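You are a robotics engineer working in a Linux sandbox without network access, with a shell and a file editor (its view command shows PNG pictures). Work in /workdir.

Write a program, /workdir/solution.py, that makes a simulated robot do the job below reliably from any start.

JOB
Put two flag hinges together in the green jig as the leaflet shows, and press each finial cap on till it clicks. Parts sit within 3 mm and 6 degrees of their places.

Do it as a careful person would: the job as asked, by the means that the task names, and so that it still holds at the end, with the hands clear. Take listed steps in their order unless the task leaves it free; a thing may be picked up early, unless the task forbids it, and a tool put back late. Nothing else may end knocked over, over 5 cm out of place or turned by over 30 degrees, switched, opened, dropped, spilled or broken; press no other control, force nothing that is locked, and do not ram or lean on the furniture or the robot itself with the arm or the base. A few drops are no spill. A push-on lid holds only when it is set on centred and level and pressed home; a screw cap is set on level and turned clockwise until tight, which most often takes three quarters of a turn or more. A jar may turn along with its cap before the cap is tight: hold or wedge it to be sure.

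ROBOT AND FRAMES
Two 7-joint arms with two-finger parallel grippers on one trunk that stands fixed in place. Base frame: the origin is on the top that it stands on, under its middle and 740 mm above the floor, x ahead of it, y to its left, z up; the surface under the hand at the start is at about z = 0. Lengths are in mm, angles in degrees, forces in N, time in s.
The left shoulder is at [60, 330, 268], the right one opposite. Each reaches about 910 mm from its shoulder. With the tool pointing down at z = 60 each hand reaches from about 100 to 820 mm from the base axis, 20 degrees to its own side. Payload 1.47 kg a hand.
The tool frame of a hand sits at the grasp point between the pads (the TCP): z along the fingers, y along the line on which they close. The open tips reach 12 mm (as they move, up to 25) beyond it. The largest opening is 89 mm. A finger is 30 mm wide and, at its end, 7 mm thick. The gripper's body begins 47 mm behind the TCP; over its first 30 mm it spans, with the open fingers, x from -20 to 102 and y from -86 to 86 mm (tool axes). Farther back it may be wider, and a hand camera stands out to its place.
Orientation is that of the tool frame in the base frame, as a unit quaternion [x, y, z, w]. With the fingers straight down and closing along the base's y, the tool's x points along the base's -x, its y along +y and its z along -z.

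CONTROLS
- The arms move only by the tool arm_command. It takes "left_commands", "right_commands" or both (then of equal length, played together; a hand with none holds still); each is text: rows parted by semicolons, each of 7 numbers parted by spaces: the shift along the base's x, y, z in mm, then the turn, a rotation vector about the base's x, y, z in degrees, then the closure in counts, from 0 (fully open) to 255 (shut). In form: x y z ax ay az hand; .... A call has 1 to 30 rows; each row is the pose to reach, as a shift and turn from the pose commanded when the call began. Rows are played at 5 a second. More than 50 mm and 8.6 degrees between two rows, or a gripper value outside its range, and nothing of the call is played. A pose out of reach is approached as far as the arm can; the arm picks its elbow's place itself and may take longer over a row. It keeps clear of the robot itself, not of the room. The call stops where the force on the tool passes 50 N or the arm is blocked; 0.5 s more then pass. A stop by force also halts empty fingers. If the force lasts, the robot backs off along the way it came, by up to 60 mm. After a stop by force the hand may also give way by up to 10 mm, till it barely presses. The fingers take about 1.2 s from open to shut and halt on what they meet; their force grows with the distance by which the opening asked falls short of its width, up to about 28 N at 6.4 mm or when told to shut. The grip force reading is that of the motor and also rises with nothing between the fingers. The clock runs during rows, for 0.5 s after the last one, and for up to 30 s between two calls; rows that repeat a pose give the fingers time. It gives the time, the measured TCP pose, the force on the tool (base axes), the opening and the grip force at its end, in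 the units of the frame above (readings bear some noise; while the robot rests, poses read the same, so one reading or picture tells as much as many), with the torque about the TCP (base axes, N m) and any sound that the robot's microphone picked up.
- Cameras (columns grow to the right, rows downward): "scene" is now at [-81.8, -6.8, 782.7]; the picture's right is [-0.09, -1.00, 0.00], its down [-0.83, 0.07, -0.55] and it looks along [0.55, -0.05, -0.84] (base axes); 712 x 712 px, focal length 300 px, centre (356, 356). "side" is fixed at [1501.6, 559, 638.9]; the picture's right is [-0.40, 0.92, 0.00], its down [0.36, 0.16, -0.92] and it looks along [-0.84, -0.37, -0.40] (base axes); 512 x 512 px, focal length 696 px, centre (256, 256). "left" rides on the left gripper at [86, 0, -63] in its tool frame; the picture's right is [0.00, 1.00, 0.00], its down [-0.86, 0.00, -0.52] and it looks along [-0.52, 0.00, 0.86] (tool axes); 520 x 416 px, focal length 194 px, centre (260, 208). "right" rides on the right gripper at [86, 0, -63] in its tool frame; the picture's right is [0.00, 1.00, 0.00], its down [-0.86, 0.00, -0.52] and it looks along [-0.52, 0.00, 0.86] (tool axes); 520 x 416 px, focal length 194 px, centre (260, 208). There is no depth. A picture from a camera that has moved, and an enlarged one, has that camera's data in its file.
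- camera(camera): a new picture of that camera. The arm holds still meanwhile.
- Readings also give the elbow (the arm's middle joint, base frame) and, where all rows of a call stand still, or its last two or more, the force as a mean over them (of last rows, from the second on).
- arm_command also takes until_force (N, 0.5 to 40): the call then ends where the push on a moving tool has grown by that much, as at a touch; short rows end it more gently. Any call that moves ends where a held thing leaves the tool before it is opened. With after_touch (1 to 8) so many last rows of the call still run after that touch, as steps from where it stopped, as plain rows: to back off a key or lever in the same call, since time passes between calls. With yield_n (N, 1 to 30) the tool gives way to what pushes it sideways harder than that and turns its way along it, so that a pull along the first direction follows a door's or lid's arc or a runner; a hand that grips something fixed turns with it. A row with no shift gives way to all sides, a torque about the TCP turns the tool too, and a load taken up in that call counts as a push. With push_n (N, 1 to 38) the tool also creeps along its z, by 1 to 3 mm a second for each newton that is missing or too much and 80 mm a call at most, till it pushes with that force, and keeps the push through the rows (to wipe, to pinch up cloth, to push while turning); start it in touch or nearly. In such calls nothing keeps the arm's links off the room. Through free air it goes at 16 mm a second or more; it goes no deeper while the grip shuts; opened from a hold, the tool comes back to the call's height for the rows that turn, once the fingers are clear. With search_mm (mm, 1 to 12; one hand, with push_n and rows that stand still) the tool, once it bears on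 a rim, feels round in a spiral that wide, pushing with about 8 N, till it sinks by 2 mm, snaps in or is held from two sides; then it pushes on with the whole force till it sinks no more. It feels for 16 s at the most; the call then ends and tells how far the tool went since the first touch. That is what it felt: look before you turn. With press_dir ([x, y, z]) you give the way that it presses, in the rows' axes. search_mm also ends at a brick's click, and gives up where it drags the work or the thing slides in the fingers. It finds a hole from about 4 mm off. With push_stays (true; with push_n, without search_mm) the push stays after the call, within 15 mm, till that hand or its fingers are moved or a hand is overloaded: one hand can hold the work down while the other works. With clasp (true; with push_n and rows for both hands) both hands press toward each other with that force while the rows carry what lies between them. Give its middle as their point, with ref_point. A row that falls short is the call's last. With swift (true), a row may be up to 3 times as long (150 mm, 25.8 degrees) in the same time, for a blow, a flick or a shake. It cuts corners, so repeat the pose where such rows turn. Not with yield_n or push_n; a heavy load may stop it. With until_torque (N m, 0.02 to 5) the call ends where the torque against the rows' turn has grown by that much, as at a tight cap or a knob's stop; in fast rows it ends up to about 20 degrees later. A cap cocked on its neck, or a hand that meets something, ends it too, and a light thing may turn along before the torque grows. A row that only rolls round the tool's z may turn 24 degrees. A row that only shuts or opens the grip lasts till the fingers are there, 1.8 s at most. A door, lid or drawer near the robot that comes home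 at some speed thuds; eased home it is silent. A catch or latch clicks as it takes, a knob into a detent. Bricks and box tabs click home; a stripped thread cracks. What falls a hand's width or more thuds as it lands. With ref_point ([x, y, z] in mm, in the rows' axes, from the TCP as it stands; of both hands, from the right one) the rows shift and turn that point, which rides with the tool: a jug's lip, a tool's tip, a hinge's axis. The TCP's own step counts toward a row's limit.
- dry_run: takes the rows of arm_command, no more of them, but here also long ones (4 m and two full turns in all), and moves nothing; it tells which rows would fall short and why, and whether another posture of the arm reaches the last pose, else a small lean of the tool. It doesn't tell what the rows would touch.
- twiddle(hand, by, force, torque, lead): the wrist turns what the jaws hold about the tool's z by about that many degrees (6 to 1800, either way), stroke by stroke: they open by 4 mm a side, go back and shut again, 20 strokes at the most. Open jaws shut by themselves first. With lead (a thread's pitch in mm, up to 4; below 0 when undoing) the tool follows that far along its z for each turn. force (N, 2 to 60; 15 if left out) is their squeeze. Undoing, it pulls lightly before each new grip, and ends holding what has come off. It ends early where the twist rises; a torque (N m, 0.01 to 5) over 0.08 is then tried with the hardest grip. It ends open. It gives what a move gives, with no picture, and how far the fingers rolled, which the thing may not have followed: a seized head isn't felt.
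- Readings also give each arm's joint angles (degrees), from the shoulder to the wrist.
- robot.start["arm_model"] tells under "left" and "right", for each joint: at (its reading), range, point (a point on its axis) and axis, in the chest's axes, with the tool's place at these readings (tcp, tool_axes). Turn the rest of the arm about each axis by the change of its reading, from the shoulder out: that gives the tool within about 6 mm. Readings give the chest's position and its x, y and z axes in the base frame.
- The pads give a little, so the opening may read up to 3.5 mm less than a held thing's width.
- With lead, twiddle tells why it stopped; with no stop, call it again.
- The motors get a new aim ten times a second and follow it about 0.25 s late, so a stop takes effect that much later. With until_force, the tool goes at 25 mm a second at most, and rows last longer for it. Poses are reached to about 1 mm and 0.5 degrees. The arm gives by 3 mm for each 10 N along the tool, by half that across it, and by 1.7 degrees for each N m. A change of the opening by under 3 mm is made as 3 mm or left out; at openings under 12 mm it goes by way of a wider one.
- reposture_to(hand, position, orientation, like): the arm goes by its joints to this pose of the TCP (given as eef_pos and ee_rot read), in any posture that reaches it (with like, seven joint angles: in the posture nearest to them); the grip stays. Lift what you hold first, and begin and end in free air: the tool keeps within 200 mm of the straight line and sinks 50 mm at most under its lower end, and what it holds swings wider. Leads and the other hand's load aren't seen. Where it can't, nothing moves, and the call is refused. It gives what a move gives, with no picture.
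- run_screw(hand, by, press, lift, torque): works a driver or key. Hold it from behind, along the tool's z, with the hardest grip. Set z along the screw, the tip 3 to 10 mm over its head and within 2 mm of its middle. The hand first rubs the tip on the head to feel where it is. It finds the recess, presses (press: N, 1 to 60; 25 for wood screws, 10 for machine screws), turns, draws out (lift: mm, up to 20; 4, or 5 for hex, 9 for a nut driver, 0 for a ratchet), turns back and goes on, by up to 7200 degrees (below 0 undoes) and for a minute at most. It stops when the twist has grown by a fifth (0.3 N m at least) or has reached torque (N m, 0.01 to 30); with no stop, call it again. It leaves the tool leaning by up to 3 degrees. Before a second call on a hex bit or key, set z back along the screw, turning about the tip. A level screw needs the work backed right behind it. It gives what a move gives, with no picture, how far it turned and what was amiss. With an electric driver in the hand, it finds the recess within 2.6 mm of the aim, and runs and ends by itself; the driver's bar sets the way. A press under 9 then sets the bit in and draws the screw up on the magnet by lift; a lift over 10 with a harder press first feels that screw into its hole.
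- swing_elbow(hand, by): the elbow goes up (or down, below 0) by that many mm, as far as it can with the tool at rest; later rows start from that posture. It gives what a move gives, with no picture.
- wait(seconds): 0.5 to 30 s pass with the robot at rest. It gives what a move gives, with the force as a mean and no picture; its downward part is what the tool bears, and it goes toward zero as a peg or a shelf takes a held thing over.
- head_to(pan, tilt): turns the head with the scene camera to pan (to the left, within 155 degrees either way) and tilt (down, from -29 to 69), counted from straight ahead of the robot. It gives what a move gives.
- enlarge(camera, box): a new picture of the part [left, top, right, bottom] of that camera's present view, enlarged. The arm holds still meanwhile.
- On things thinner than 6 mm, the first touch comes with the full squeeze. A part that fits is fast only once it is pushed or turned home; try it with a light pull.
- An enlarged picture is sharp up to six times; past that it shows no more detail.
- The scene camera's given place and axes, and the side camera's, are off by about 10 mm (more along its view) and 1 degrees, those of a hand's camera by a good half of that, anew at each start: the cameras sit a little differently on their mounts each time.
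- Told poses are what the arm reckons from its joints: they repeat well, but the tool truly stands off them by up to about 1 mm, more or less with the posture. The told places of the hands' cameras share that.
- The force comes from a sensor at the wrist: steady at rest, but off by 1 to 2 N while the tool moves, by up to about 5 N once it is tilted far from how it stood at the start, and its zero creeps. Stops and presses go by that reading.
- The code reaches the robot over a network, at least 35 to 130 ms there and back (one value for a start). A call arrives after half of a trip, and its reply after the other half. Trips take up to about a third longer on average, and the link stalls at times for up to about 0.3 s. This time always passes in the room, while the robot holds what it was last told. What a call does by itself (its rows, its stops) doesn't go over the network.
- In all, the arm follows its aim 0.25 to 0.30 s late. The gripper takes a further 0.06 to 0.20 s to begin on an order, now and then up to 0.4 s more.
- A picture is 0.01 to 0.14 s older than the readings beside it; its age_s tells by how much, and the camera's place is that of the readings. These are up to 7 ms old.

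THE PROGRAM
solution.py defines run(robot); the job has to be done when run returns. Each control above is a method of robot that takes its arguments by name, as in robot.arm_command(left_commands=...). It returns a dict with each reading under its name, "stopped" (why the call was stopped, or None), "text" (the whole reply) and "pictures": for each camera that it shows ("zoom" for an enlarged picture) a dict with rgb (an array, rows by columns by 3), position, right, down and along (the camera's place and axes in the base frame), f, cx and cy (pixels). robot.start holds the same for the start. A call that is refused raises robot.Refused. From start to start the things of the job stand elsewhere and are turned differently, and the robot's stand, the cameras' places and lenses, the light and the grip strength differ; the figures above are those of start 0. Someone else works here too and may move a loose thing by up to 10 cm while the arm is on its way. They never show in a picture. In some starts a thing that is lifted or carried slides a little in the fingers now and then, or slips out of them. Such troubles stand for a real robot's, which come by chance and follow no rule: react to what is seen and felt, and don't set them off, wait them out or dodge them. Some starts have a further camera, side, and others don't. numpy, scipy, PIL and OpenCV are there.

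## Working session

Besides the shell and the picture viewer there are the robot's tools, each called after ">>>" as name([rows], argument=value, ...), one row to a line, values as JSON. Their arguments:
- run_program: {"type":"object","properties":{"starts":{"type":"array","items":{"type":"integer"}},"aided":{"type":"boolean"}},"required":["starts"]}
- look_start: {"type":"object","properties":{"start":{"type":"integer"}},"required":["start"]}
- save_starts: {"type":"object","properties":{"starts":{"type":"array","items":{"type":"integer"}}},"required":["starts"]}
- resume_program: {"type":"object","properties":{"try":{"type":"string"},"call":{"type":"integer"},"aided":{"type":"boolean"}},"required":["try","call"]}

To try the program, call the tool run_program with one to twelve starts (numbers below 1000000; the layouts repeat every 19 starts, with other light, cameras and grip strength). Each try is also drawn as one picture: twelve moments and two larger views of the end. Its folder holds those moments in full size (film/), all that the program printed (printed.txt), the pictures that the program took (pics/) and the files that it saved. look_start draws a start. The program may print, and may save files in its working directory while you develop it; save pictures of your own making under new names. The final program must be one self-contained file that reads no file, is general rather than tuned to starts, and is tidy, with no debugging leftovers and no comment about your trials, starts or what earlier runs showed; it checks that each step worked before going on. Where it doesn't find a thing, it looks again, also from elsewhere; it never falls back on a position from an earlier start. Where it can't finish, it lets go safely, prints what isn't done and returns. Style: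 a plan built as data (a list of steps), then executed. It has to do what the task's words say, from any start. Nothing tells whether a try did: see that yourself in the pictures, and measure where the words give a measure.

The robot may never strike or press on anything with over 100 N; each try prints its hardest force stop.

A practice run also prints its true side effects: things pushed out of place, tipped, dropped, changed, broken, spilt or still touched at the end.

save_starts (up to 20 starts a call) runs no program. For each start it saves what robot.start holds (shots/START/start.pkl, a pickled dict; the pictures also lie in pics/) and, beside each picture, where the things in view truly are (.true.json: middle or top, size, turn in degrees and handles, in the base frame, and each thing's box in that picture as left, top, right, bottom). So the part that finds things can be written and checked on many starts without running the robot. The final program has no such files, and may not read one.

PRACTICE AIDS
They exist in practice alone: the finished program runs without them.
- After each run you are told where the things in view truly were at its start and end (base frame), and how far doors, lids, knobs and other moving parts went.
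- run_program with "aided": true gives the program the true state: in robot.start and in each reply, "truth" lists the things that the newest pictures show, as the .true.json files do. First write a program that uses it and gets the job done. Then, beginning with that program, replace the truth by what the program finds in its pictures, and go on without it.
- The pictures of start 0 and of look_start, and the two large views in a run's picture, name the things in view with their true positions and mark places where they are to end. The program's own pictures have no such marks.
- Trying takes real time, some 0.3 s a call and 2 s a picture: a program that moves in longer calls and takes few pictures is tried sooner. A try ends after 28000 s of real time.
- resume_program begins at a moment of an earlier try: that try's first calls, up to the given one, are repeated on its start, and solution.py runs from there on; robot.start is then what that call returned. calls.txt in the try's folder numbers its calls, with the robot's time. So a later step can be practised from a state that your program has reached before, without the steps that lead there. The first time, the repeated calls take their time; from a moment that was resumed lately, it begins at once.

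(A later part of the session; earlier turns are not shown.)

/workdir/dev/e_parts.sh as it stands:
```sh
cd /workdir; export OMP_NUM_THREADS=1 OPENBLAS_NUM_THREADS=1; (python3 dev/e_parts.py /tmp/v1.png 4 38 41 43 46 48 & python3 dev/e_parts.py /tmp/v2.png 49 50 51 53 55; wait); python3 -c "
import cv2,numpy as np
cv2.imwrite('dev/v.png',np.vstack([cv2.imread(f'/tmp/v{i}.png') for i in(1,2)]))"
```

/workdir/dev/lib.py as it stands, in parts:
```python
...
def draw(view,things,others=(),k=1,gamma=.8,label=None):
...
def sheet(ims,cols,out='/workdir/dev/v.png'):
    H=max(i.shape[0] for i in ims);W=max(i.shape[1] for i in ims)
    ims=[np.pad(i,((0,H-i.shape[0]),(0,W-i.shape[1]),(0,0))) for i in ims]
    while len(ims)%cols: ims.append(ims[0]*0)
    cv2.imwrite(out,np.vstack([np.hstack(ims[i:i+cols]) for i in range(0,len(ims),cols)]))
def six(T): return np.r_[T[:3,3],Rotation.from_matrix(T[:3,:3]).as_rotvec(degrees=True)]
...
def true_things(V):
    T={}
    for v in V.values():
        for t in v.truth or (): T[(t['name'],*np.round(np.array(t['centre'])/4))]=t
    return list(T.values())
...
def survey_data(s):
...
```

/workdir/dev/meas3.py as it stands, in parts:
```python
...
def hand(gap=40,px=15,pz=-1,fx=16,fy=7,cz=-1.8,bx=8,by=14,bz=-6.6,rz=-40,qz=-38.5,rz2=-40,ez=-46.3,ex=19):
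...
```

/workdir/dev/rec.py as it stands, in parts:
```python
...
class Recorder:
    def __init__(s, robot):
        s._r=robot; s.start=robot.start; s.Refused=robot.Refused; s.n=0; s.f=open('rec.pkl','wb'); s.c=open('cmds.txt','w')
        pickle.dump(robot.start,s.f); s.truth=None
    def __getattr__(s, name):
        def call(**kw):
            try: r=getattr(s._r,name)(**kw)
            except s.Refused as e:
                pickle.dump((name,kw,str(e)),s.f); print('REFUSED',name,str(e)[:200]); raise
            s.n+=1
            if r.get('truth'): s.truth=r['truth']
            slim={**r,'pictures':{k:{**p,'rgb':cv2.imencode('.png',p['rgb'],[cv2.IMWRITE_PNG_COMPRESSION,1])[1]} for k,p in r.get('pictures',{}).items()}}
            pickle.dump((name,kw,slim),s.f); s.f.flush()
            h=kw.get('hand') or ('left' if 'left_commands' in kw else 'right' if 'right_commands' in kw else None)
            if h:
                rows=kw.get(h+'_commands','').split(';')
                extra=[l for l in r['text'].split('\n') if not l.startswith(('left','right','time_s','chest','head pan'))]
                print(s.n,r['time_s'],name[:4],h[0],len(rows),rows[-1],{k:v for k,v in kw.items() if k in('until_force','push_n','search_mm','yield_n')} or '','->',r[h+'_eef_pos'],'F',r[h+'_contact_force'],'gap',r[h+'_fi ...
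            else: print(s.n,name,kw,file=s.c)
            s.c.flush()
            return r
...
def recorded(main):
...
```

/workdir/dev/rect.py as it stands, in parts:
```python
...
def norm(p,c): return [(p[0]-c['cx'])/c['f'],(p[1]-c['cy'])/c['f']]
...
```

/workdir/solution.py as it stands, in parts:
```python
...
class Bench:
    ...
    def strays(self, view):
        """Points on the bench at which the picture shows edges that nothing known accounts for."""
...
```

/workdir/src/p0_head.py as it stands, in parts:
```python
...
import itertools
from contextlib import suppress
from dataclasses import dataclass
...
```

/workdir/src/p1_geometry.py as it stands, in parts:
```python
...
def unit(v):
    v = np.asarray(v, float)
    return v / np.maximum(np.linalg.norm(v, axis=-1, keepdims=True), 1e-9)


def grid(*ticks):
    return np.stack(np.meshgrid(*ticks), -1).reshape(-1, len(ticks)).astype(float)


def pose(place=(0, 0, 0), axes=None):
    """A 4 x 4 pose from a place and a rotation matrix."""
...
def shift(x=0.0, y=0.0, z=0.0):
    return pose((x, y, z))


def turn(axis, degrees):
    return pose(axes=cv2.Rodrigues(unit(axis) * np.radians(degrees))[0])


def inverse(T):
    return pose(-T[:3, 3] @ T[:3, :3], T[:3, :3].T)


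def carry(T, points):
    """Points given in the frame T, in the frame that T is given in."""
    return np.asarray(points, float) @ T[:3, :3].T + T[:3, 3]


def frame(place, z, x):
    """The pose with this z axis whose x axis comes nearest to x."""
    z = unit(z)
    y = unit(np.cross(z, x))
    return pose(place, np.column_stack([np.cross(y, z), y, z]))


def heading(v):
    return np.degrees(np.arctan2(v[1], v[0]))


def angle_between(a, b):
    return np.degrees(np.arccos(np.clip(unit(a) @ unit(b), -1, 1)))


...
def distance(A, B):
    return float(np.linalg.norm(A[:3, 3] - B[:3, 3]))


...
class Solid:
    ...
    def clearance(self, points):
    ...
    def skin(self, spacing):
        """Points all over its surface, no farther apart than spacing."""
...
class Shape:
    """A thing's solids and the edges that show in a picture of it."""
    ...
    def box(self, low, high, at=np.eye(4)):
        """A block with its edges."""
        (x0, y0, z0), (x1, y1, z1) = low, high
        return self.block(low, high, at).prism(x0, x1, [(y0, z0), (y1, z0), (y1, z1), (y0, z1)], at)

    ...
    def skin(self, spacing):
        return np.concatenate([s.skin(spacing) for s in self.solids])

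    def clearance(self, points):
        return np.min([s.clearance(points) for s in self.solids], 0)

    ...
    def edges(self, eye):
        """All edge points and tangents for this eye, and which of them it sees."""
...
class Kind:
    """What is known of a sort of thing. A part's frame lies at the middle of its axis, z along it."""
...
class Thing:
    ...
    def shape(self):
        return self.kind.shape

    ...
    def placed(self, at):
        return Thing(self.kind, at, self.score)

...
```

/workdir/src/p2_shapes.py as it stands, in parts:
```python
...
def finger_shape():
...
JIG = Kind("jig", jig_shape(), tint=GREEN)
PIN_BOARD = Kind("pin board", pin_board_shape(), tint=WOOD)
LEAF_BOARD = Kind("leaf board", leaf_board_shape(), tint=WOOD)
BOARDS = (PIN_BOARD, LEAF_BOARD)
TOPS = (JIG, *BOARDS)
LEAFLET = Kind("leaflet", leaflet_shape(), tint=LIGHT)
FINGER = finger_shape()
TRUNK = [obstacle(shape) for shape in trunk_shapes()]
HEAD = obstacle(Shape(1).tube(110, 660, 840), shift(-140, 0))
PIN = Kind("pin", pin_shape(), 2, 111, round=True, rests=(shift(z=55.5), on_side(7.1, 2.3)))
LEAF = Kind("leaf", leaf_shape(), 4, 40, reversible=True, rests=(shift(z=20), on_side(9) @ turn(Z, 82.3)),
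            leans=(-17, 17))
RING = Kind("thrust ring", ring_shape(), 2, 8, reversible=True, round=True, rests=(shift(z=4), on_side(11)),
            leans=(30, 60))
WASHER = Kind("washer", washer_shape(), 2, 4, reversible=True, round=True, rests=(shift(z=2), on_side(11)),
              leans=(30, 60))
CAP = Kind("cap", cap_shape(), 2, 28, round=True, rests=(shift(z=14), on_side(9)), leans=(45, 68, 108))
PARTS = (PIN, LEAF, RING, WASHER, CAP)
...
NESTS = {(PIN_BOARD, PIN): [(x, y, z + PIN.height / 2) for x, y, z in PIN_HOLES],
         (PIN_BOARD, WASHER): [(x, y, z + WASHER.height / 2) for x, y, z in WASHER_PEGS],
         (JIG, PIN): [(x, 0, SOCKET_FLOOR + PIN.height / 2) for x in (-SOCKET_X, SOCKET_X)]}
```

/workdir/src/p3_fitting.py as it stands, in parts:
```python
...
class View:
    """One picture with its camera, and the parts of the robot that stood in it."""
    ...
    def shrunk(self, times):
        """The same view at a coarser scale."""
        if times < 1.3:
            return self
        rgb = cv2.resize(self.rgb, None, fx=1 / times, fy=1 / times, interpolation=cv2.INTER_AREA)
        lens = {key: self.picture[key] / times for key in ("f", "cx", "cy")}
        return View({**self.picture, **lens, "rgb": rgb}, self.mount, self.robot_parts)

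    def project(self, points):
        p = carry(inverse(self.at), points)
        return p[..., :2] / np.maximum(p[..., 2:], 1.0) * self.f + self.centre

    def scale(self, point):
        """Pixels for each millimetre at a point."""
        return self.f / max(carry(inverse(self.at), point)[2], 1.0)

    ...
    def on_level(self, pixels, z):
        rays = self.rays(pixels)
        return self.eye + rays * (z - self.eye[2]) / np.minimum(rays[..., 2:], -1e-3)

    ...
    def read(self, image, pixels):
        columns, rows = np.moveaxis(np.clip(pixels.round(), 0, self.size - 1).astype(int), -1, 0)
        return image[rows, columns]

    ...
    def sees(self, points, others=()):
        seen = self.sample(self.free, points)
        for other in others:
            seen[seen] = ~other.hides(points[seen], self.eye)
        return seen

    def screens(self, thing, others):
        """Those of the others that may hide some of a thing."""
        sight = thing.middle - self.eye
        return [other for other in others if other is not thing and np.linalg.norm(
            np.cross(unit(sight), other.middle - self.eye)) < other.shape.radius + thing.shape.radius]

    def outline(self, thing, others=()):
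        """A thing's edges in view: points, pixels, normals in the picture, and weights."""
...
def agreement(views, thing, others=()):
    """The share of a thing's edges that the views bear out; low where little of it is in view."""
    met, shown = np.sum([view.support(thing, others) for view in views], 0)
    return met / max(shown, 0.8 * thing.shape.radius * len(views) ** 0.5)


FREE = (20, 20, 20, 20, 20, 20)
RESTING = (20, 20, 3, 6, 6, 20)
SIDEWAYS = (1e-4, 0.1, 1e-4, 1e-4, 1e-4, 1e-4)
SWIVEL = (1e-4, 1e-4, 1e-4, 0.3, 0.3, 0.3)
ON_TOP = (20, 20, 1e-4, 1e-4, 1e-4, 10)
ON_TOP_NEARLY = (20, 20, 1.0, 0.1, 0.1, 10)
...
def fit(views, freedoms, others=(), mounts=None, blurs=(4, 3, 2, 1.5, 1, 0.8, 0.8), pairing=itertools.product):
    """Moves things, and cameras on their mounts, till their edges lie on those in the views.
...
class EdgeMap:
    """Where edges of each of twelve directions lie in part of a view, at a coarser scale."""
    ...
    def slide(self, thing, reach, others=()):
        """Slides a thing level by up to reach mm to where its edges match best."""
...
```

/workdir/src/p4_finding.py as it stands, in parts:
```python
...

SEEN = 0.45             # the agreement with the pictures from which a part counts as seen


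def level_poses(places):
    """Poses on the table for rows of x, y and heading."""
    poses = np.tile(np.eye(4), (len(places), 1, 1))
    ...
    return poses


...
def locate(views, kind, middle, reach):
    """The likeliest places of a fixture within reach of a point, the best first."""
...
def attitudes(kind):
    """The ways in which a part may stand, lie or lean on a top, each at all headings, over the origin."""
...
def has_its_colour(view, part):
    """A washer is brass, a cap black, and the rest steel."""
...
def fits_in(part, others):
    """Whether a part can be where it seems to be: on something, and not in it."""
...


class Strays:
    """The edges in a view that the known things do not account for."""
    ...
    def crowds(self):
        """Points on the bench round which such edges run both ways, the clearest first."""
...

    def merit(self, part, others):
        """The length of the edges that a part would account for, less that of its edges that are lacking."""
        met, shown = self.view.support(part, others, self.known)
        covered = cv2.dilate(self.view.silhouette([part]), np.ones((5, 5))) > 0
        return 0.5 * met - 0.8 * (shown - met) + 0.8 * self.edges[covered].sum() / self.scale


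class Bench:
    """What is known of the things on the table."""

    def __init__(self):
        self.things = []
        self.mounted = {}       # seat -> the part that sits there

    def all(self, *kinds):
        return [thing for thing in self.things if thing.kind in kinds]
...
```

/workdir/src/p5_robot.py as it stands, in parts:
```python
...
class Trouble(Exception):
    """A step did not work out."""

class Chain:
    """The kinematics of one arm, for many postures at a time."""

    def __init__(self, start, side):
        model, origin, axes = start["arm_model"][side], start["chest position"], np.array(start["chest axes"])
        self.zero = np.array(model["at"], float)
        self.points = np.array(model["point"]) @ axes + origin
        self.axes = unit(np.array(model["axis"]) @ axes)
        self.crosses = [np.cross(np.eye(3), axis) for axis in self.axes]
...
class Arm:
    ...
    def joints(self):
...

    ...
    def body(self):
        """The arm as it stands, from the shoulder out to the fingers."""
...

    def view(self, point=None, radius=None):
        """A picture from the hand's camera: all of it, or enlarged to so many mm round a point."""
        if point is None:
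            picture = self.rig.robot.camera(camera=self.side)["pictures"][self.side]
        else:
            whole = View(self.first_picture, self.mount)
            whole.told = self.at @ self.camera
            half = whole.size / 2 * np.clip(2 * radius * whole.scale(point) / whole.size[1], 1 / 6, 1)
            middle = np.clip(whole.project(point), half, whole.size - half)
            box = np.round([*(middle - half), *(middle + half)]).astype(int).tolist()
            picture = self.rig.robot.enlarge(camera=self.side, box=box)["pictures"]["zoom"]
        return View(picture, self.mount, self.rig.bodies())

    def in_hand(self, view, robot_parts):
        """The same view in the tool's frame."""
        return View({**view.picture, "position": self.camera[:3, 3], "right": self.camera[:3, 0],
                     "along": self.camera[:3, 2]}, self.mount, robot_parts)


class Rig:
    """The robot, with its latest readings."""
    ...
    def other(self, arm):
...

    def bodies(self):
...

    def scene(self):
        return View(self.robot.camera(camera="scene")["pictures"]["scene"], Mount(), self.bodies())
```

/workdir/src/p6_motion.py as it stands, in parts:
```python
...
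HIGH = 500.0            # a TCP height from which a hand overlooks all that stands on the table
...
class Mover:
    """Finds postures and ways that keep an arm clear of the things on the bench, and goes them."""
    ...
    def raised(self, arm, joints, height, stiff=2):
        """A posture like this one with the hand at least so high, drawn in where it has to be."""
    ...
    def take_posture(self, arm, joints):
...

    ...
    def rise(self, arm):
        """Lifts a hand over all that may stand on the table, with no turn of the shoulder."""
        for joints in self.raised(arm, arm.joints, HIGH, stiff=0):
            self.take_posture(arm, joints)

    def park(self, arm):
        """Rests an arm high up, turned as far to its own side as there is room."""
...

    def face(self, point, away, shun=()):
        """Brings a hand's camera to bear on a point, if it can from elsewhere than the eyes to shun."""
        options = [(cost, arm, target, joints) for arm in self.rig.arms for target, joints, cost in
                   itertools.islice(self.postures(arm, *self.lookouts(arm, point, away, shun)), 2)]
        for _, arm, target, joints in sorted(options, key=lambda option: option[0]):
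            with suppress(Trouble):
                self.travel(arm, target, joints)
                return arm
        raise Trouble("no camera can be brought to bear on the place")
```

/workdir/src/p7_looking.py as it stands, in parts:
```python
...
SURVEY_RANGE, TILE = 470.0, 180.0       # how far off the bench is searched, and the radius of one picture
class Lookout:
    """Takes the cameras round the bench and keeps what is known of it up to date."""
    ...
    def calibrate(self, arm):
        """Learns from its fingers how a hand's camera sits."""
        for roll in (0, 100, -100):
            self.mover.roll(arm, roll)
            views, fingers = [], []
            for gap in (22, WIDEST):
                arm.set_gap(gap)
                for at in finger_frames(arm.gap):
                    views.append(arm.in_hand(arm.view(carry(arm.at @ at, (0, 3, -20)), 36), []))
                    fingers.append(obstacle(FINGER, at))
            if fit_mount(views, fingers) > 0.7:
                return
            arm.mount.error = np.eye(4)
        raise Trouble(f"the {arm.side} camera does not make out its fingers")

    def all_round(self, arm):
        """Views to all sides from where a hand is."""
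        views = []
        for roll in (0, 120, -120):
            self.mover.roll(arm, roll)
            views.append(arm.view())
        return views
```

```bash
cd /workdir
python3 - <<'E'
p='/workdir/src/p4_finding.py'; s=open(p).read()
s=s.replace("SEEN = 0.45             # the agreement with the pictures from which a part counts as seen\n","PART_SEEN, FIXTURE_SEEN = 3.2, 0.25     # the scores from which things count as seen\n")
a=s.index('class Bench:')
s=s[:a]+'''def in_plain_view(views, thing, others, share=0.7):
    points = carry(thing.at, thing.shape.skin(4 * thing.shape.spacing))
    points = points[points[:, 2] >= np.median(points[:, 2])]
    return all(view.sees(points, view.screens(thing, others)).mean() > share for view in views)


def squared_up(part):
    """A part's pose, set exactly into an attitude of rest if it is close to one."""
    at = part.at @ turn(X, 180) if part.kind.reversible and part.at[2, 2] < 0 else part.at
    if part.kind.round:
        at = frame(at[:3, 3], at[:3, 2], -Z + 1e-3 * X)
    middle = part.middle
    for rest, flip in itertools.product(part.kind.rests, (1, -1)[:1 + part.kind.reversible]):
        up = at[:3, :3] @ (rest[2, :3] * [1, flip, flip])
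        if angle_between(up, Z) < 150 / part.shape.radius:
            return pose(middle) @ turn(np.cross(up, Z), angle_between(up, Z)) @ pose(-middle) @ at
    return at


class Bench:
    """What is known of the things on the table."""

    def __init__(self):
        self.things = []
        self.mounted = {}       # seat -> the part that sits there

    def all(self, *kinds):
        return [thing for thing in self.things if thing.kind in kinds]

    def loose(self, *kinds):
        return [part for part in self.all(*kinds) if part not in self.mounted.values()]

    def missing(self, kinds):
        return [kind for kind in kinds if len(self.all(kind)) < kind.count]

    @property
    def jig(self):
        return self.all(JIG)[0]

    @contextmanager
    def supposing(self, without=(), also=()):
        """For a while, the bench as it would be without some things and with some others."""
        things = self.things
        self.things = [thing for thing in things if thing not in without] + list(also)
        try:
            yield
        finally:
            self.things = things

    def find_fixture(self, views, kind, middle, reach):
        """The fixture of this kind that the views bear out best, apart from those that are known; or None."""
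        found = []
        for guess in locate(views, kind, middle, reach):
            fit(views, {guess: ON_TOP}, self.things, blurs=(6, 5, 4, 3, 2, 1.5, 1))
            foot = carry(guess.at, guess.shape.skin(20)) * [1, 1, 0] + Z
            guess.score = agreement(views, guess, self.things) * np.clip(guess.score / 0.5, 0, 1)
            if guess.score > FIXTURE_SEEN and (clearance(foot, self.all(*FIXTURES), 1) < 0).mean() < 0.03:
                found.append(guess)
        return max(found, key=lambda guess: guess.score, default=None)

    def identify(self, views, board):
        """Tells from its pegs and holes which board this is, and which way round."""
        guesses = [Thing(kind, board.at @ turn(Z, spin)) for kind in BOARDS for spin in (0, 180)]
        with self.supposing(without=[board]):
            for guess in guesses:
                fit(views, {guess: ON_TOP}, self.things, blurs=(6, 4, 3, 2, 1.5, 1))
                guess.score = agreement(views, guess, self.things)
        best = max(guesses, key=lambda guess: guess.score)
        board.kind, board.at = best.kind, best.at

    def settle(self, part, way, reach):
        """Moves a part a little along a downward way, or back, to where it rests on what is beneath it."""
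        depths = np.arange(-reach, reach, 0.25 if reach < 10 else 1)
        points = carry(part.at, part.shape.skin(4)) + depths[:, None, None] * way
        sunk = clearance(points, self.all(*TOPS), 1).min(1) < -1.5
        if sunk.any():
            part.at = pose(way * (depths[np.argmax(sunk)] + 1.6 / way[2])) @ part.at

    def guesses(self, strays, point, kind):
        """Poses round a point in which a part would roughly match the stray edges of one view."""
        view = strays.view
        edge_map = EdgeMap(view, point, 2.2 * kind.shape.radius + 20, strays.known)
        for group in attitudes(kind):
            parts = [Thing(kind, at) for at in group]
            place = view.on_level(view.project(point), parts[0].middle[2]) * [1, 1, 0]
            matches = [edge_map.slide(part.placed(pose(place) @ part.at), 0.9 * kind.shape.radius) for part in parts]
            peaks = [match for i, match in enumerate(matches)
                     if match.score >= max(0.2, matches[i - 1].score, matches[(i + 1) % len(matches)].score)]
            for match in sorted(peaks, key=lambda peak: -peak.score)[:2]:
                self.settle(match, unit(match.middle - view.eye), 40)
                yield match

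    def best_of(self, evidence, candidates):
        """Fits the candidates to the views; gives the one that accounts best for their stray edges, or None."""
        if not candidates:
            return None
        views = [strays.view for strays in evidence]
        near = [thing for thing in self.things if thing.clearance(candidates[0].middle[None])[0] < 200]
        coarse = [view.shrunk(view.scale(candidates[0].middle) / 1.2) for view in views]
        for part in candidates:
            fit(coarse, {part: RESTING}, near, blurs=(2.5, 1.6, 1))
        candidates = [part for part in candidates if any(has_its_colour(view, part) for view in coarse)]
        candidates = sorted(candidates, key=lambda part: -agreement(coarse, part, near))[:8]
        for part in candidates:
            fit(views, {part: FREE}, near, blurs=(3, 2, 1.5, 1, 0.8, 0.8))
            part.score = np.mean([strays.merit(part, near) for strays in evidence]) / part.shape.radius
        best = max((part for part in candidates if part.score > PART_SEEN and fits_in(part, near)),
                   key=lambda part: part.score, default=None)
        if best:
            best.at = squared_up(best)
            self.settle(best, -Z, 5)
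        return best

    def check_boards(self, views):
        for board in self.all(*BOARDS):
            if in_plain_view(views, board, (), 0.6):
                fit(views, {board: ON_TOP}, self.things)
                if agreement(views, board, self.things) < FIXTURE_SEEN:
                    self.things.remove(board)

    def check_nests(self, views):
        """Sees which holes and pegs hold a part; gives those parts."""
        nested = []
        for top, kind in itertools.product(self.all(*TOPS), PARTS):
            for nest in NESTS.get((top.kind, kind), ()):
                part = Thing(kind, top.at @ pose(nest))
                known = [other for other in self.all(kind) if distance(other.at, part.at) < 6]
                if in_plain_view(views, part, self.all(*FIXTURES), 0.5) and not set(known) & {*self.mounted.values()}:
                    self.things = [thing for thing in self.things if thing not in known]
                    fit(views, {part: NESTED}, self.things)
                    there = agreement(views, part, self.things) > 0.5 and has_its_colour(views[0], part)
                    known = [part] * bool(there)
                    self.things += known
                nested += known
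        return nested

    def check_part(self, views, part, afresh):
        """Measures a part again, if asked afresh with no regard to how it seemed to lie; forgets it if it is gone."""
        self.things.remove(part)
        evidence = [Strays(view, self.things) for view in views]
        guesses = self.guesses(evidence[0], part.middle, part.kind) if afresh else ()
        found = self.best_of(evidence, [part.placed(part.at), *guesses])
        if found:
            part.at, part.score = found.at, found.score
            self.things.append(part)

    def discover(self, views):
        """Adds the parts that account for stray edges."""
        evidence = [Strays(view, self.things) for view in views]
        for first, point in [(i, point) for i, strays in enumerate(evidence) for point in strays.crowds()[:12]]:
            if min(strays.length_round(point) for strays in evidence) > 25:
                kinds = dict.fromkeys([LEAF, RING, CAP, *self.missing(PARTS)])
                guesses = [guess for kind in kinds for guess in self.guesses(evidence[first], point, kind)]
                part = self.best_of(evidence, guesses)
                if part and in_plain_view(views, part, self.things, 0.6):
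                    self.things.append(part)
                    evidence = [Strays(view, self.things) for view in views]

    def update(self, views, doubted=None):
        """Brings what is known of one place up to date with views of it from different sides."""
        self.check_boards(views)
        nested = self.check_nests(views)
        for part in self.loose(*PARTS):
            if part not in nested and in_plain_view(views, part, self.things, 0.4 if part is doubted else 0.85):
                self.check_part(views, part, part is doubted)
        self.discover(views)
'''
s=s.replace('''    def merit(self, part, others):''','''    def length_round(self, point):
        """The length of such edges within 25 mm of a point."""
        pixels = np.argwhere(self.edges)[:, ::-1]
        return (np.linalg.norm(pixels - self.view.project(point), axis=1) < 25 * self.scale).sum() / self.scale

    def merit(self, part, others):''')
open(p,'w').write(s)
p='/workdir/src/p2_shapes.py'; s=open(p).read()
s=s.replace("FINGER = finger_shape()\n","FIXTURES = (*TOPS, LEAFLET)\nFINGER = finger_shape()\n")
open(p,'w').write(s)
p='/workdir/src/p3_fitting.py'; s=open(p).read()
s=s.replace("RESTING = (","NESTED = (1, 1, 1e-4, 1, 1, 1e-4)\nRESTING = (")
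open(p,'w').write(s)
p='/workdir/src/p0_head.py'; s=open(p).read()
s=s.replace("import suppress","import contextmanager, suppress")
open(p,'w').write(s)
p='/workdir/src/p5_robot.py'; s=open(p).read()
s=s[:s.index('\n    def scene(')]
open(p,'w').write(s)
p='/workdir/src/p6_motion.py'; s=open(p).read()
s=s.replace("def face(self, point, away, shun=()):","def face(self, point, away, shun=(), arms=()):").replace("for arm in self.rig.arms for target, joints, cost in","for arm in arms or self.rig.arms for target, joints, cost in")
open(p,'w').write(s)
p='/workdir/src/p7_looking.py'; s=open(p).read()
s=s.replace("        for roll in (0, 100, -100):\n","        for roll in (arm.joints[6], 0, 80, -80):\n")
s=s.replace("        for roll in (0, 120, -120):\n","        for roll in np.copysign(125, arm.joints[6]) * np.array([1, 0, -1]):\n")
s+='''
    def note_fixtures(self, views):
        """Adds the fixtures that are not known yet and show in these views; gives the new boards."""
        if self.bench.missing([JIG]):
            jig = self.bench.find_fixture(views, JIG, 250 * X, 650)
            if not jig:
                return []
            self.bench.things.append(jig)
        known = self.bench.all(*BOARDS)
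        for kind in self.bench.missing([LEAFLET]) + [PIN_BOARD] * (len(BOARDS) - len(known)):
            self.bench.things += filter(None, [self.bench.find_fixture(views, kind, self.bench.jig.middle, 560)])
        return [board for board in self.bench.all(*BOARDS) if board not in known]

    def find_fixtures(self, views):
        """Finds the fixtures in these views, or else from elsewhere; gives the new boards."""
        boards = self.note_fixtures(views) if views else []
        for point in ((400, 0, 0), (350, 350, 0), (350, -350, 0), (650, 200, 0), (650, -200, 0)):
            if len(self.bench.all(*FIXTURES)) < len(FIXTURES):
                with suppress(Trouble):
                    views = views[-5:] + [self.mover.face(np.array(point), 560).view()]
                    boards += self.note_fixtures(views)
        return boards

    def views_of(self, point, away, radius, count=2, arms=()):
        """Views of a place from different sides, by one hand."""
        views = []
        for _ in range(count):
            arms = [self.mover.face(point, away, [view.eye for view in views], arms)]
            views.append(arms[0].view(point, radius))
        return views

    def true_up(self, arm):
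        """Learns from the jig just where a hand's camera points."""
        jig = self.bench.jig
        views = self.views_of(jig.middle, 420, 160, 3, [arm])
        trial, before = jig.placed(jig.at), arm.mount.error
        fit(views, {trial: ON_TOP_NEARLY}, self.bench.all(LEAFLET), {arm.mount: SWIVEL},
            blurs=(8, 6, 5, 4, 3, 3, 2, 2, 1.5, 1.5, 1, 1))
        if agreement(views, trial, self.bench.all(LEAFLET)) < 0.45:
            arm.mount.error = before
        else:
            jig.at = level_poses(np.array([[*trial.at[:2, 3], heading(trial.at[:, 0])]]))[0]

    def inspect(self, board):
        views = self.views_of(board.middle, 420, 160)
        self.bench.identify(views, board)
        self.bench.update(views)

    def get_bearings(self):
        """Finds the fixtures before an arm swings, and sets up both cameras."""
        for arm in self.rig.arms:
            self.mover.rise(arm)
        for arm in self.rig.arms:
            self.calibrate(arm)
        boards = self.find_fixtures([view for arm in self.rig.arms for view in self.all_round(arm)])
        if self.bench.missing([JIG]):
            raise Trouble("the green jig is not to be seen")
        for arm in sorted(self.rig.arms, key=lambda arm: -np.linalg.norm(arm.chain.shoulder - self.bench.jig.middle)):
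            with suppress(Trouble):
                self.true_up(arm)
        for board in boards:
            with suppress(Trouble):
                self.inspect(board)

    def overlooks(self, arm, point):
        """Whether a hand's camera has a good view of the bench round a point."""
        whole = arm.whole_view()
        around = point + grid((-110, 0, 110), (-110, 0, 110), (0,))
        return angle_between(whole.eye - point, Z) < 36 and whole.sees(around, self.bench.all(LEAFLET)).all()

    def comb(self, stations, kinds, away):
        """Looks at each station from two sides till no part of these kinds is missing."""
        pending = [(station, []) for station in stations]
        while pending and self.bench.missing(kinds):
            first, earlier = pending[0]
            try:
                arm = self.mover.face(first, away, [view.eye for view in earlier])
            except Trouble:
                pending.pop(0)
                continue
            eye = arm.whole_view().eye
            for station, views in pending[:8]:
                fresh = all(angle_between(view.eye - station, eye - station) > 15 for view in views)
                if self.bench.missing(kinds) and (station is first or fresh and self.overlooks(arm, station)):
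                    views.append(arm.view(station, TILE))
                    if len(views) == 2:
                        self.bench.update(views)
            pending = [entry for entry in pending if len(entry[1]) < 2]

    def search(self, kinds, middle):
        """Searches the bench outward from a point, twice if need be, for the missing parts of these kinds."""
        if len(self.bench.all(*BOARDS)) < len(BOARDS):
            for board in self.find_fixtures([]):
                self.inspect(board)
        for along, across, away in ((5, 3, SURVEY_RANGE), (6, 4, 0.8 * SURVEY_RANGE), (7, 3, SURVEY_RANGE)):
            ticks = (205 * (np.arange(count) - (count - 1) / 2) for count in (along, across))
            stations = carry(self.bench.jig.at, grid(*ticks, (10,)))
            self.comb(sorted(stations, key=lambda station: np.linalg.norm(station - middle)), kinds, away)

    def examine(self, part):
        """Takes a close look at a part and at what is round it."""
        self.bench.update(self.views_of(part.middle, 260, 85), part)
'''
open(p,'w').write(s)
p='/workdir/src/p5_robot.py'; s=open(p).read()
s=s.replace('''            whole = View(self.first_picture, self.mount)
            whole.told = self.at @ self.camera
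''','''            whole = self.whole_view()
''')
s=s.replace('''    def view(self, point=None''','''    def whole_view(self):
        """The camera as it stands now, to tell what it would see."""
        return View(seen_from(self.first_picture, self.at @ self.camera), self.mount, self.rig.bodies())

    def view(self, point=None''')
s=s.replace('''        return View({**view.picture, "position": self.camera[:3, 3], "right": self.camera[:3, 0],
                     "along": self.camera[:3, 2]}, self.mount, robot_parts)''','''        return View(seen_from(view.picture, self.camera), self.mount, robot_parts)''')
s=s.replace('''class Chain:''','''def seen_from(picture, at):
    return {**picture, "position": at[:3, 3], "right": at[:3, 0], "along": at[:3, 2]}


class Chain:''')
open(p,'w').write(s)
p='/workdir/src/p6_motion.py'; s=open(p).read()
s=s.replace('''        for joints in self.raised(arm, arm.joints, HIGH, stiff=0):
            self.take_posture(arm, joints)
''','''        for joints in self.raised(arm, arm.joints, HIGH, stiff=0):
            self.take_posture(arm, joints)
        self.parked[arm] = arm.body()
''')
open(p,'w').write(s)
E
cat >> dev/rec.py <<'E'
KN={'headed hinge pin':PIN,'flag leaf':LEAF,'red thrust ring':RING,'brass washer':WASHER,'black finial cap':CAP,'wooden pin board':PIN_BOARD,'wooden leaf board':LEAF_BOARD,'flag hinge pair leaflet':LEAFLET}
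def desc(t): return '%s %s tilt %.0f s%.1f'%(t.kind.name,t.middle.round(1),angle_between(t.at[:3,2],Z),t.score)
def compare(robot,bench):
    for t in bench.things:
        c=[x for x in robot.seen.values() if KN.get(x['name']) is t.kind]
        if c: x=min(c,key=lambda x:np.linalg.norm(x['centre']-t.middle)); print(desc(t),'| off',(t.middle-x['centre']).round(1),'tilt',x.get('tilt'))
        else: print(desc(t))
def save_state(name,mv):
    pickle.dump(([(t.kind.name,t.at,t.score) for t in mv.bench.things],[a.mount.error for a in mv.rig.arms],mv.rig.robot.n),open(name,'wb'))
E
sed -i "s/s.truth=None$/s.truth=None; s.seen={}/; s/            if r.get('truth'): s.truth=r\['truth'\]/            if r.get('truth'): s.truth=r['truth']; s.seen.update({(t['name'],*np.round(np.array(t['centre'])\/4)):t for t in s.truth})/" dev/rec.py
cat > dev/t_survey.py <<'E'
def main(robot):
    rig=Rig(robot); b=Bench(); mv=Mover(rig,b); lk=Lookout(mv)
    lk.get_bearings(); print('bearings',robot.n,rig.readings['time_s'],time.process_time())
    lk.search(PARTS,b.jig.middle); print('search',robot.n,rig.readings['time_s'],time.process_time(),[k.name for k in b.missing(PARTS+FIXTURES)])
    compare(robot,b); save_state('state.pkl',mv)
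run=recorded(main)
E
dev/build.sh dev/t_survey.py
```

```text
1615 solution.py
```

>>> run_program(starts=[0,5], aided=true)

```text
start 0: the program ran to its end; ended at 206 s after 67 calls; force stops 0; side effects: none; picture: runs/011_start0/film.png
truly, at the start (base frame, mm): headed hinge pin middle [283.0, 168.0, 60.0], turned -165.0 degrees; flag leaf middle [656.0, 60.0, 27.0], turned -14.0 degrees; flag leaf middle [769.0, -13.0, 32.0], turned -130.0 degrees; red thrust ring middle [512.0, -117.0, 11.0], turned 130.0 degrees; brass washer middle [185.0, 143.0, 28.0], turned -165.0 degrees; headed hinge pin middle [235.0, 156.0, 60.0], turned -165.0 degrees; flag leaf middle [682.0, -26.0, 32.0], turned 124.0 degrees; flag leaf middle [524.0, -72.0, 20.0], turned 121.0 degrees; red thrust ring middle [387.0, -71.0, 4.0], turned 33.0 degrees; brass washer middle [138.0, 130.0, 28.0], turned -165.0 degrees; black finial cap middle [257.0, -93.0, 9.0], turned -39.0 degrees; black finial cap middle [377.0, 122.0, 9.0], turned 154.0 degrees; flag hinge pair leaflet middle [587.0, -265.0, 133.0], turned -169.0 degrees; wooden pin board middle [222.0, 116.0, 17.0], turned -165.0 degrees
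truly, at the end (base frame, mm): headed hinge pin middle [283.0, 168.0, 60.0], turned -165.0 degrees; flag leaf middle [656.0, 60.0, 27.0], turned -14.0 degrees; flag leaf middle [769.0, -13.0, 32.0], turned -130.0 degrees; red thrust ring middle [512.0, -117.0, 11.0], turned 130.0 degrees; brass washer middle [185.0, 143.0, 28.0], turned -165.0 degrees; headed hinge pin middle [235.0, 156.0, 60.0], turned -165.0 degrees; flag leaf middle [682.0, -26.0, 32.0], turned 124.0 degrees; flag leaf middle [524.0, -72.0, 20.0], turned 121.0 degrees; red thrust ring middle [387.0, -71.0, 4.0], turned 33.0 degrees; brass washer middle [138.0, 130.0, 28.0], turned -165.0 degrees; black finial cap middle [257.0, -93.0, 9.0], turned -39.0 degrees; black finial cap middle [377.0, 122.0, 9.0], turned 154.0 degrees

start 5: the program ran to its end; ended at 233 s after 119 calls; force stops 0; side effects: none; picture: runs/011_start5/film.png
truly, at the start (base frame, mm): headed hinge pin middle [472.0, -490.0, 60.0], turned -52.0 degrees; flag leaf middle [-55.0, -105.0, 20.0], turned -73.0 degrees; flag leaf middle [334.0, -175.0, 6.0], turned -20.0 degrees; red thrust ring middle [269.0, -322.0, 4.0], turned 17.0 degrees; brass washer middle [535.0, -571.0, 28.0], turned -52.0 degrees; headed hinge pin middle [503.0, -530.0, 60.0], turned -52.0 degrees; flag leaf middle [100.0, 5.0, 27.0], turned -105.0 degrees; flag leaf middle [62.0, -134.0, 32.0], turned -9.0 degrees; red thrust ring middle [427.0, -574.0, 4.0], turned 39.0 degrees; brass washer middle [565.0, -608.0, 28.0], turned -52.0 degrees; black finial cap middle [489.0, -299.0, 9.0], turned -7.0 degrees; black finial cap middle [484.0, -426.0, 9.0], turned 102.0 degrees; flag hinge pair leaflet middle [459.0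, -63.0, 133.0], turned -48.0 degrees; wooden pin board middle [544.0, -525.0, 17.0], turned -52.0 degrees
truly, at the end (base frame, mm): headed hinge pin middle [472.0, -490.0, 60.0], turned -52.0 degrees; flag leaf middle [-55.0, -105.0, 20.0], turned -73.0 degrees; flag leaf middle [334.0, -175.0, 6.0], turned -20.0 degrees; red thrust ring middle [269.0, -322.0, 4.0], turned 17.0 degrees; brass washer middle [535.0, -571.0, 28.0], turned -52.0 degrees; headed hinge pin middle [503.0, -530.0, 60.0], turned -52.0 degrees; flag leaf middle [100.0, 5.0, 27.0], turned -105.0 degrees; flag leaf middle [62.0, -134.0, 32.0], turned -9.0 degrees; red thrust ring middle [427.0, -574.0, 4.0], turned 39.0 degrees; brass washer middle [565.0, -608.0, 28.0], turned -52.0 degrees; black finial cap middle [489.0, -299.0, 9.0], turned -7.0 degrees; black finial cap middle [484.0, -426.0, 9.0], turned 102.0 degrees; wooden leaf board middle [103.0, -132.0, 13.0], turned -46.0 degrees; flag hinge pair leaflet middle [459.0, -63.0, 133.0], turned -48.0 degrees
```

```bash
cd /workdir && cat runs/011_start{0,5}/out.txt | tr -s ' '
```

```text
bearings 52 93.0 56.907303299
search 67 189.2 157.230811235 []
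jig [500.4 24.7 41. ] tilt 0 s0.6
leaflet [ 590.3 -277.3 132.1] tilt 0 s0.5 | off [ 3.3 -12.3 -0.9] tilt 0
pin board [222.6 115.8 16.5] tilt 0 s0.8 | off [ 0.6 -0.2 -0.5] tilt 0
leaf board [780.7 24.3 13. ] tilt 0 s0.5 | off [ 0.7 -0.7 -0. ] tilt 0
washer [138.1 130.5 28. ] tilt 0 s0.0 | off [ 0.1 0.5 -0. ] tilt 0
leaf [769.6 -13.1 35.8] tilt 0 s8.1 | off [ 0.6 -0.1 3.8] tilt 0
leaf [682.5 -26.3 32. ] tilt 0 s9.3 | off [ 0.5 -0.3 0. ] tilt 0
leaf [657. 59.9 26.8] tilt 14 s7.7 | off [ 1. -0.1 -0.2] tilt 14
leaf [524.9 -72.2 20. ] tilt 0 s8.6 | off [ 0.9 -0.2 0. ] tilt 0
thrust ring [ 513.3 -116.6 10.9] tilt 90 s7.9 | off [ 1.3 0.4 -0.1] tilt 90
leaf [ 392.1 -207.1 28.4] tilt 16 s4.9 | off [-131.9 -135.1 8.4] tilt 0
leaf [ 508.5 -185.1 27.3] tilt 16 s4.3 | off [ -15.5 -113.1 7.3] tilt 0
thrust ring [ 626.9 -161.1 11. ] tilt 90 s3.6 | off [114.9 -44.1 -0. ] tilt 90
pin [283.1 168. 59.5] tilt 0 s0.0 | off [ 0.1 0. -0.5] tilt 0
pin [234.5 155.4 59.5] tilt 1 s0.0 | off [-0.5 -0.6 -0.5] tilt 0
washer [184.7 142. 28. ] tilt 0 s0.0 | off [-0.3 -1. -0. ] tilt 0
thrust ring [387. -71.3 6.5] tilt 14 s8.8 | off [-0. -0.3 2.5] tilt 0
cap [377.3 122.1 8.8] tilt 90 s9.3 | off [ 0.3 0.1 -0.2] tilt 91
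cap [257. -93.7 8.7] tilt 90 s10.9 | off [ 0. -0.7 -0.3] tilt 91
wall 337 cpu 157
bearings 52 85.0 31.709690246
search 119 232.8 96.965667528 []
jig [ 335.5 -300.2 41. ] tilt 0 s0.7
leaflet [464.5 -56.1 132.1] tilt 0 s0.4 | off [ 5.5 6.9 -0.9] tilt 0
pin board [ 542.9 -525.6 16.5] tilt 0 s0.7 | off [-1.1 -0.6 -0.5] tilt 0
leaf board [ 102.7 -132.3 13. ] tilt 0 s0.5 | off [-0.3 -0.3 -0. ] tilt 0
cap [ 484. -425.4 8.6] tilt 102 s7.6 | off [-0. 0.6 -0.4] tilt 102
pin [ 471.6 -490. 59.5] tilt 1 s0.0 | off [-0.4 0. -0.5] tilt 0
leaf [ 333.9 -175.2 5.9] tilt 90 s8.8 | off [-0.1 -0.2 -0.1] tilt 90
thrust ring [ 268.5 -322.7 4. ] tilt 0 s8.9 | off [-0.5 -0.7 0. ] tilt 0
cap [ 488.8 -298.3 8.9] tilt 90 s12.1 | off [-0.2 0.7 -0.1] tilt 91
pin [ 501.8 -530.1 59.5] tilt 1 s0.0 | off [-1.2 -0.1 -0.5] tilt 0
washer [ 534.1 -571. 28. ] tilt 1 s0.0 | off [-0.9 -0. -0. ] tilt 0
washer [ 563.8 -608.7 28. ] tilt 1 s0.0 | off [-1.2 -0.7 -0. ] tilt 0
thrust ring [ 426.2 -574.5 4.1] tilt 0 s8.8 | off [-0.8 -0.5 0.1] tilt 0
leaf [ 62.4 -133.7 32. ] tilt 0 s7.5 | off [0.4 0.3 0. ] tilt 0
leaf [99.9 4.2 26.6] tilt 15 s6.1 | off [-0.1 -0.8 -0.4] tilt 14
leaf [ -55.1 -105.2 20. ] tilt 0 s8.7 | off [-0.1 -0.2 0. ] tilt 0
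wall 324 cpu 97
```

```bash
cd /workdir && cat > /tmp/a.py <<'E'
exec(open('/workdir/dev/lib.py').read())
ims=[]
for s in (46,43):
    b,T,TT=survey_data(s); rig,V=views_of(glob.glob(f'/workdir/runs/00[89]_start{s}')[0])
    t=[t for t in true_things(V) if 'hinge pair' in t['name']][-1]
    L=Thing(LEAFLET,level_poses(np.array([[*t['centre'][:2],t['yaw']]]))[0])
    W=[V[v.n-1] for v in T]
    for w,v in zip(W,T): w.mount=v.mount
    T.sort(key=lambda v:-len(v.outline(L)[0])); W.sort(key=lambda v:-len(v.outline(L)[0]))
    ims+=[draw(v,[L]) for v in T[:2]+W[:1]]
sheet(ims,3)
E
python3 /tmp/a.py
```

```text
(no output)
```

View /workdir/dev/v.png

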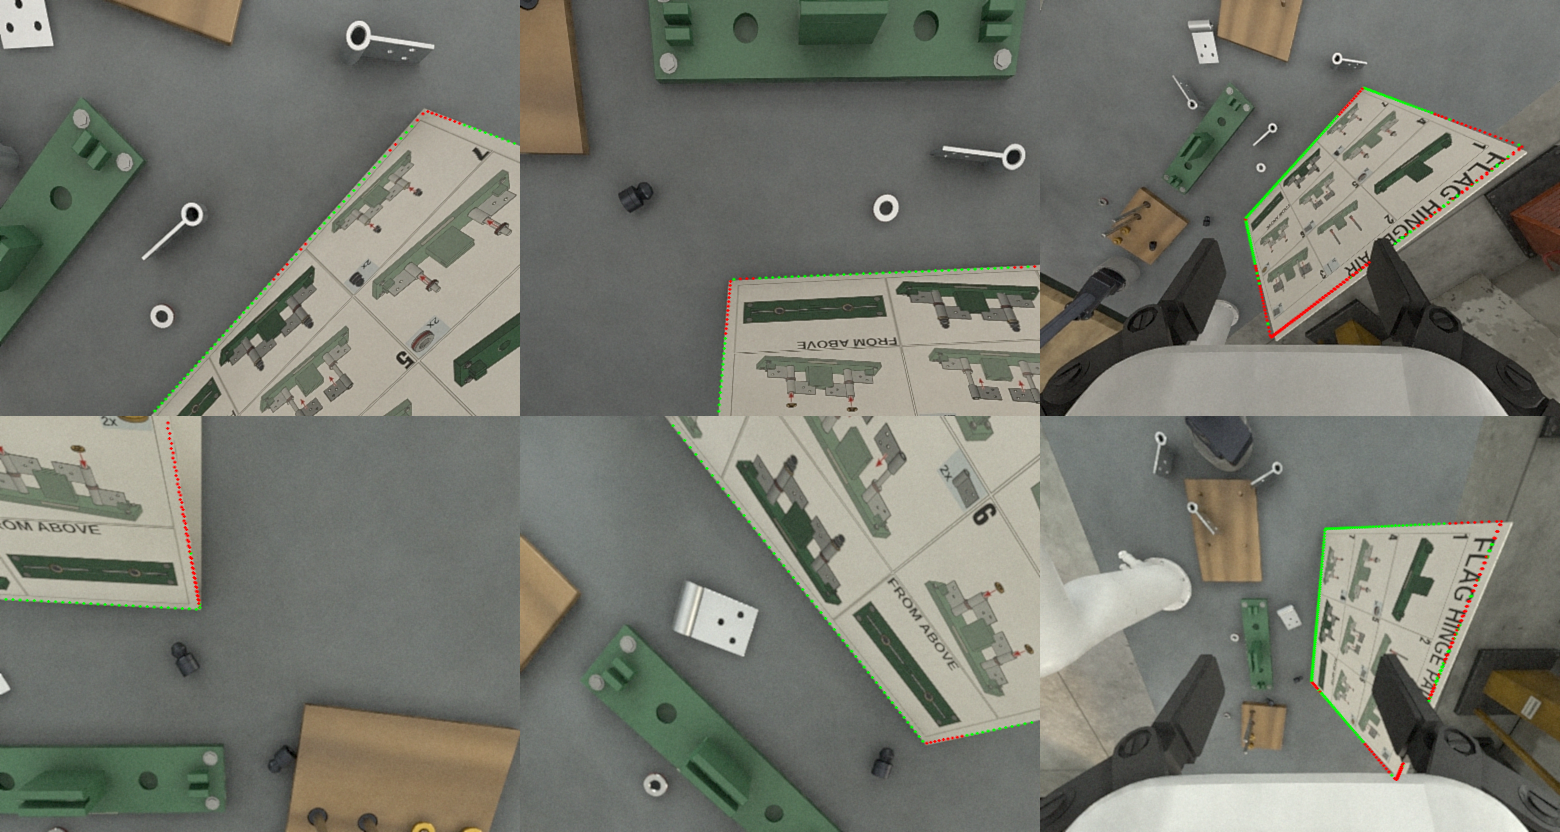

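```bash
cd /workdir && cat > /tmp/a.py <<'E'
exec(open('/workdir/dev/lib.py').read())
D=[]
for s in (46,43,41,50,51):
    b,T,TT=survey_data(s); rig,V=views_of(glob.glob(f'/workdir/runs/00[89]_start{s}')[0])
    t=[t for t in true_things(V) if 'hinge pair' in t['name']][-1]
    W=[V[v.n-1] for v in T]
    for w,v in zip(W,T): w.mount=v.mount
    at=level_poses(np.array([[*t['centre'][:2],t['yaw']]]))[0]
    o=[]
    for ln in (297,301,305,309):
        L=Thing(Kind('l',Shape(6).box((-210,0,-1.5),(210,ln,0))),at@shift(0,-96,2)@turn(X,60.5)); fit(W+T,{L:FREE}); rel=inverse(at)@L.at
        o.append((ln,round(agreement(W+T,L),2),*six(rel)[1:4].round(1),*carry(rel,(0,ln,0))[1:].round(1)))
    print(np.array(max(o,key=lambda x:x[1])))
E
python3 /tmp/a.py
```

```text
[301.     0.95 -97.2    6.4   59.8   54.4  266.4 ]
[301.     0.88 -96.9    5.9   59.7   54.9  265.8 ]
[301.     0.85 -96.4    5.1   59.8   55.1  265.2 ]
[301.     0.92 -97.     5.9   59.6   55.5  265.5 ]
[301.     0.94 -96.5    5.    59.8   55.1  265.  ]
```

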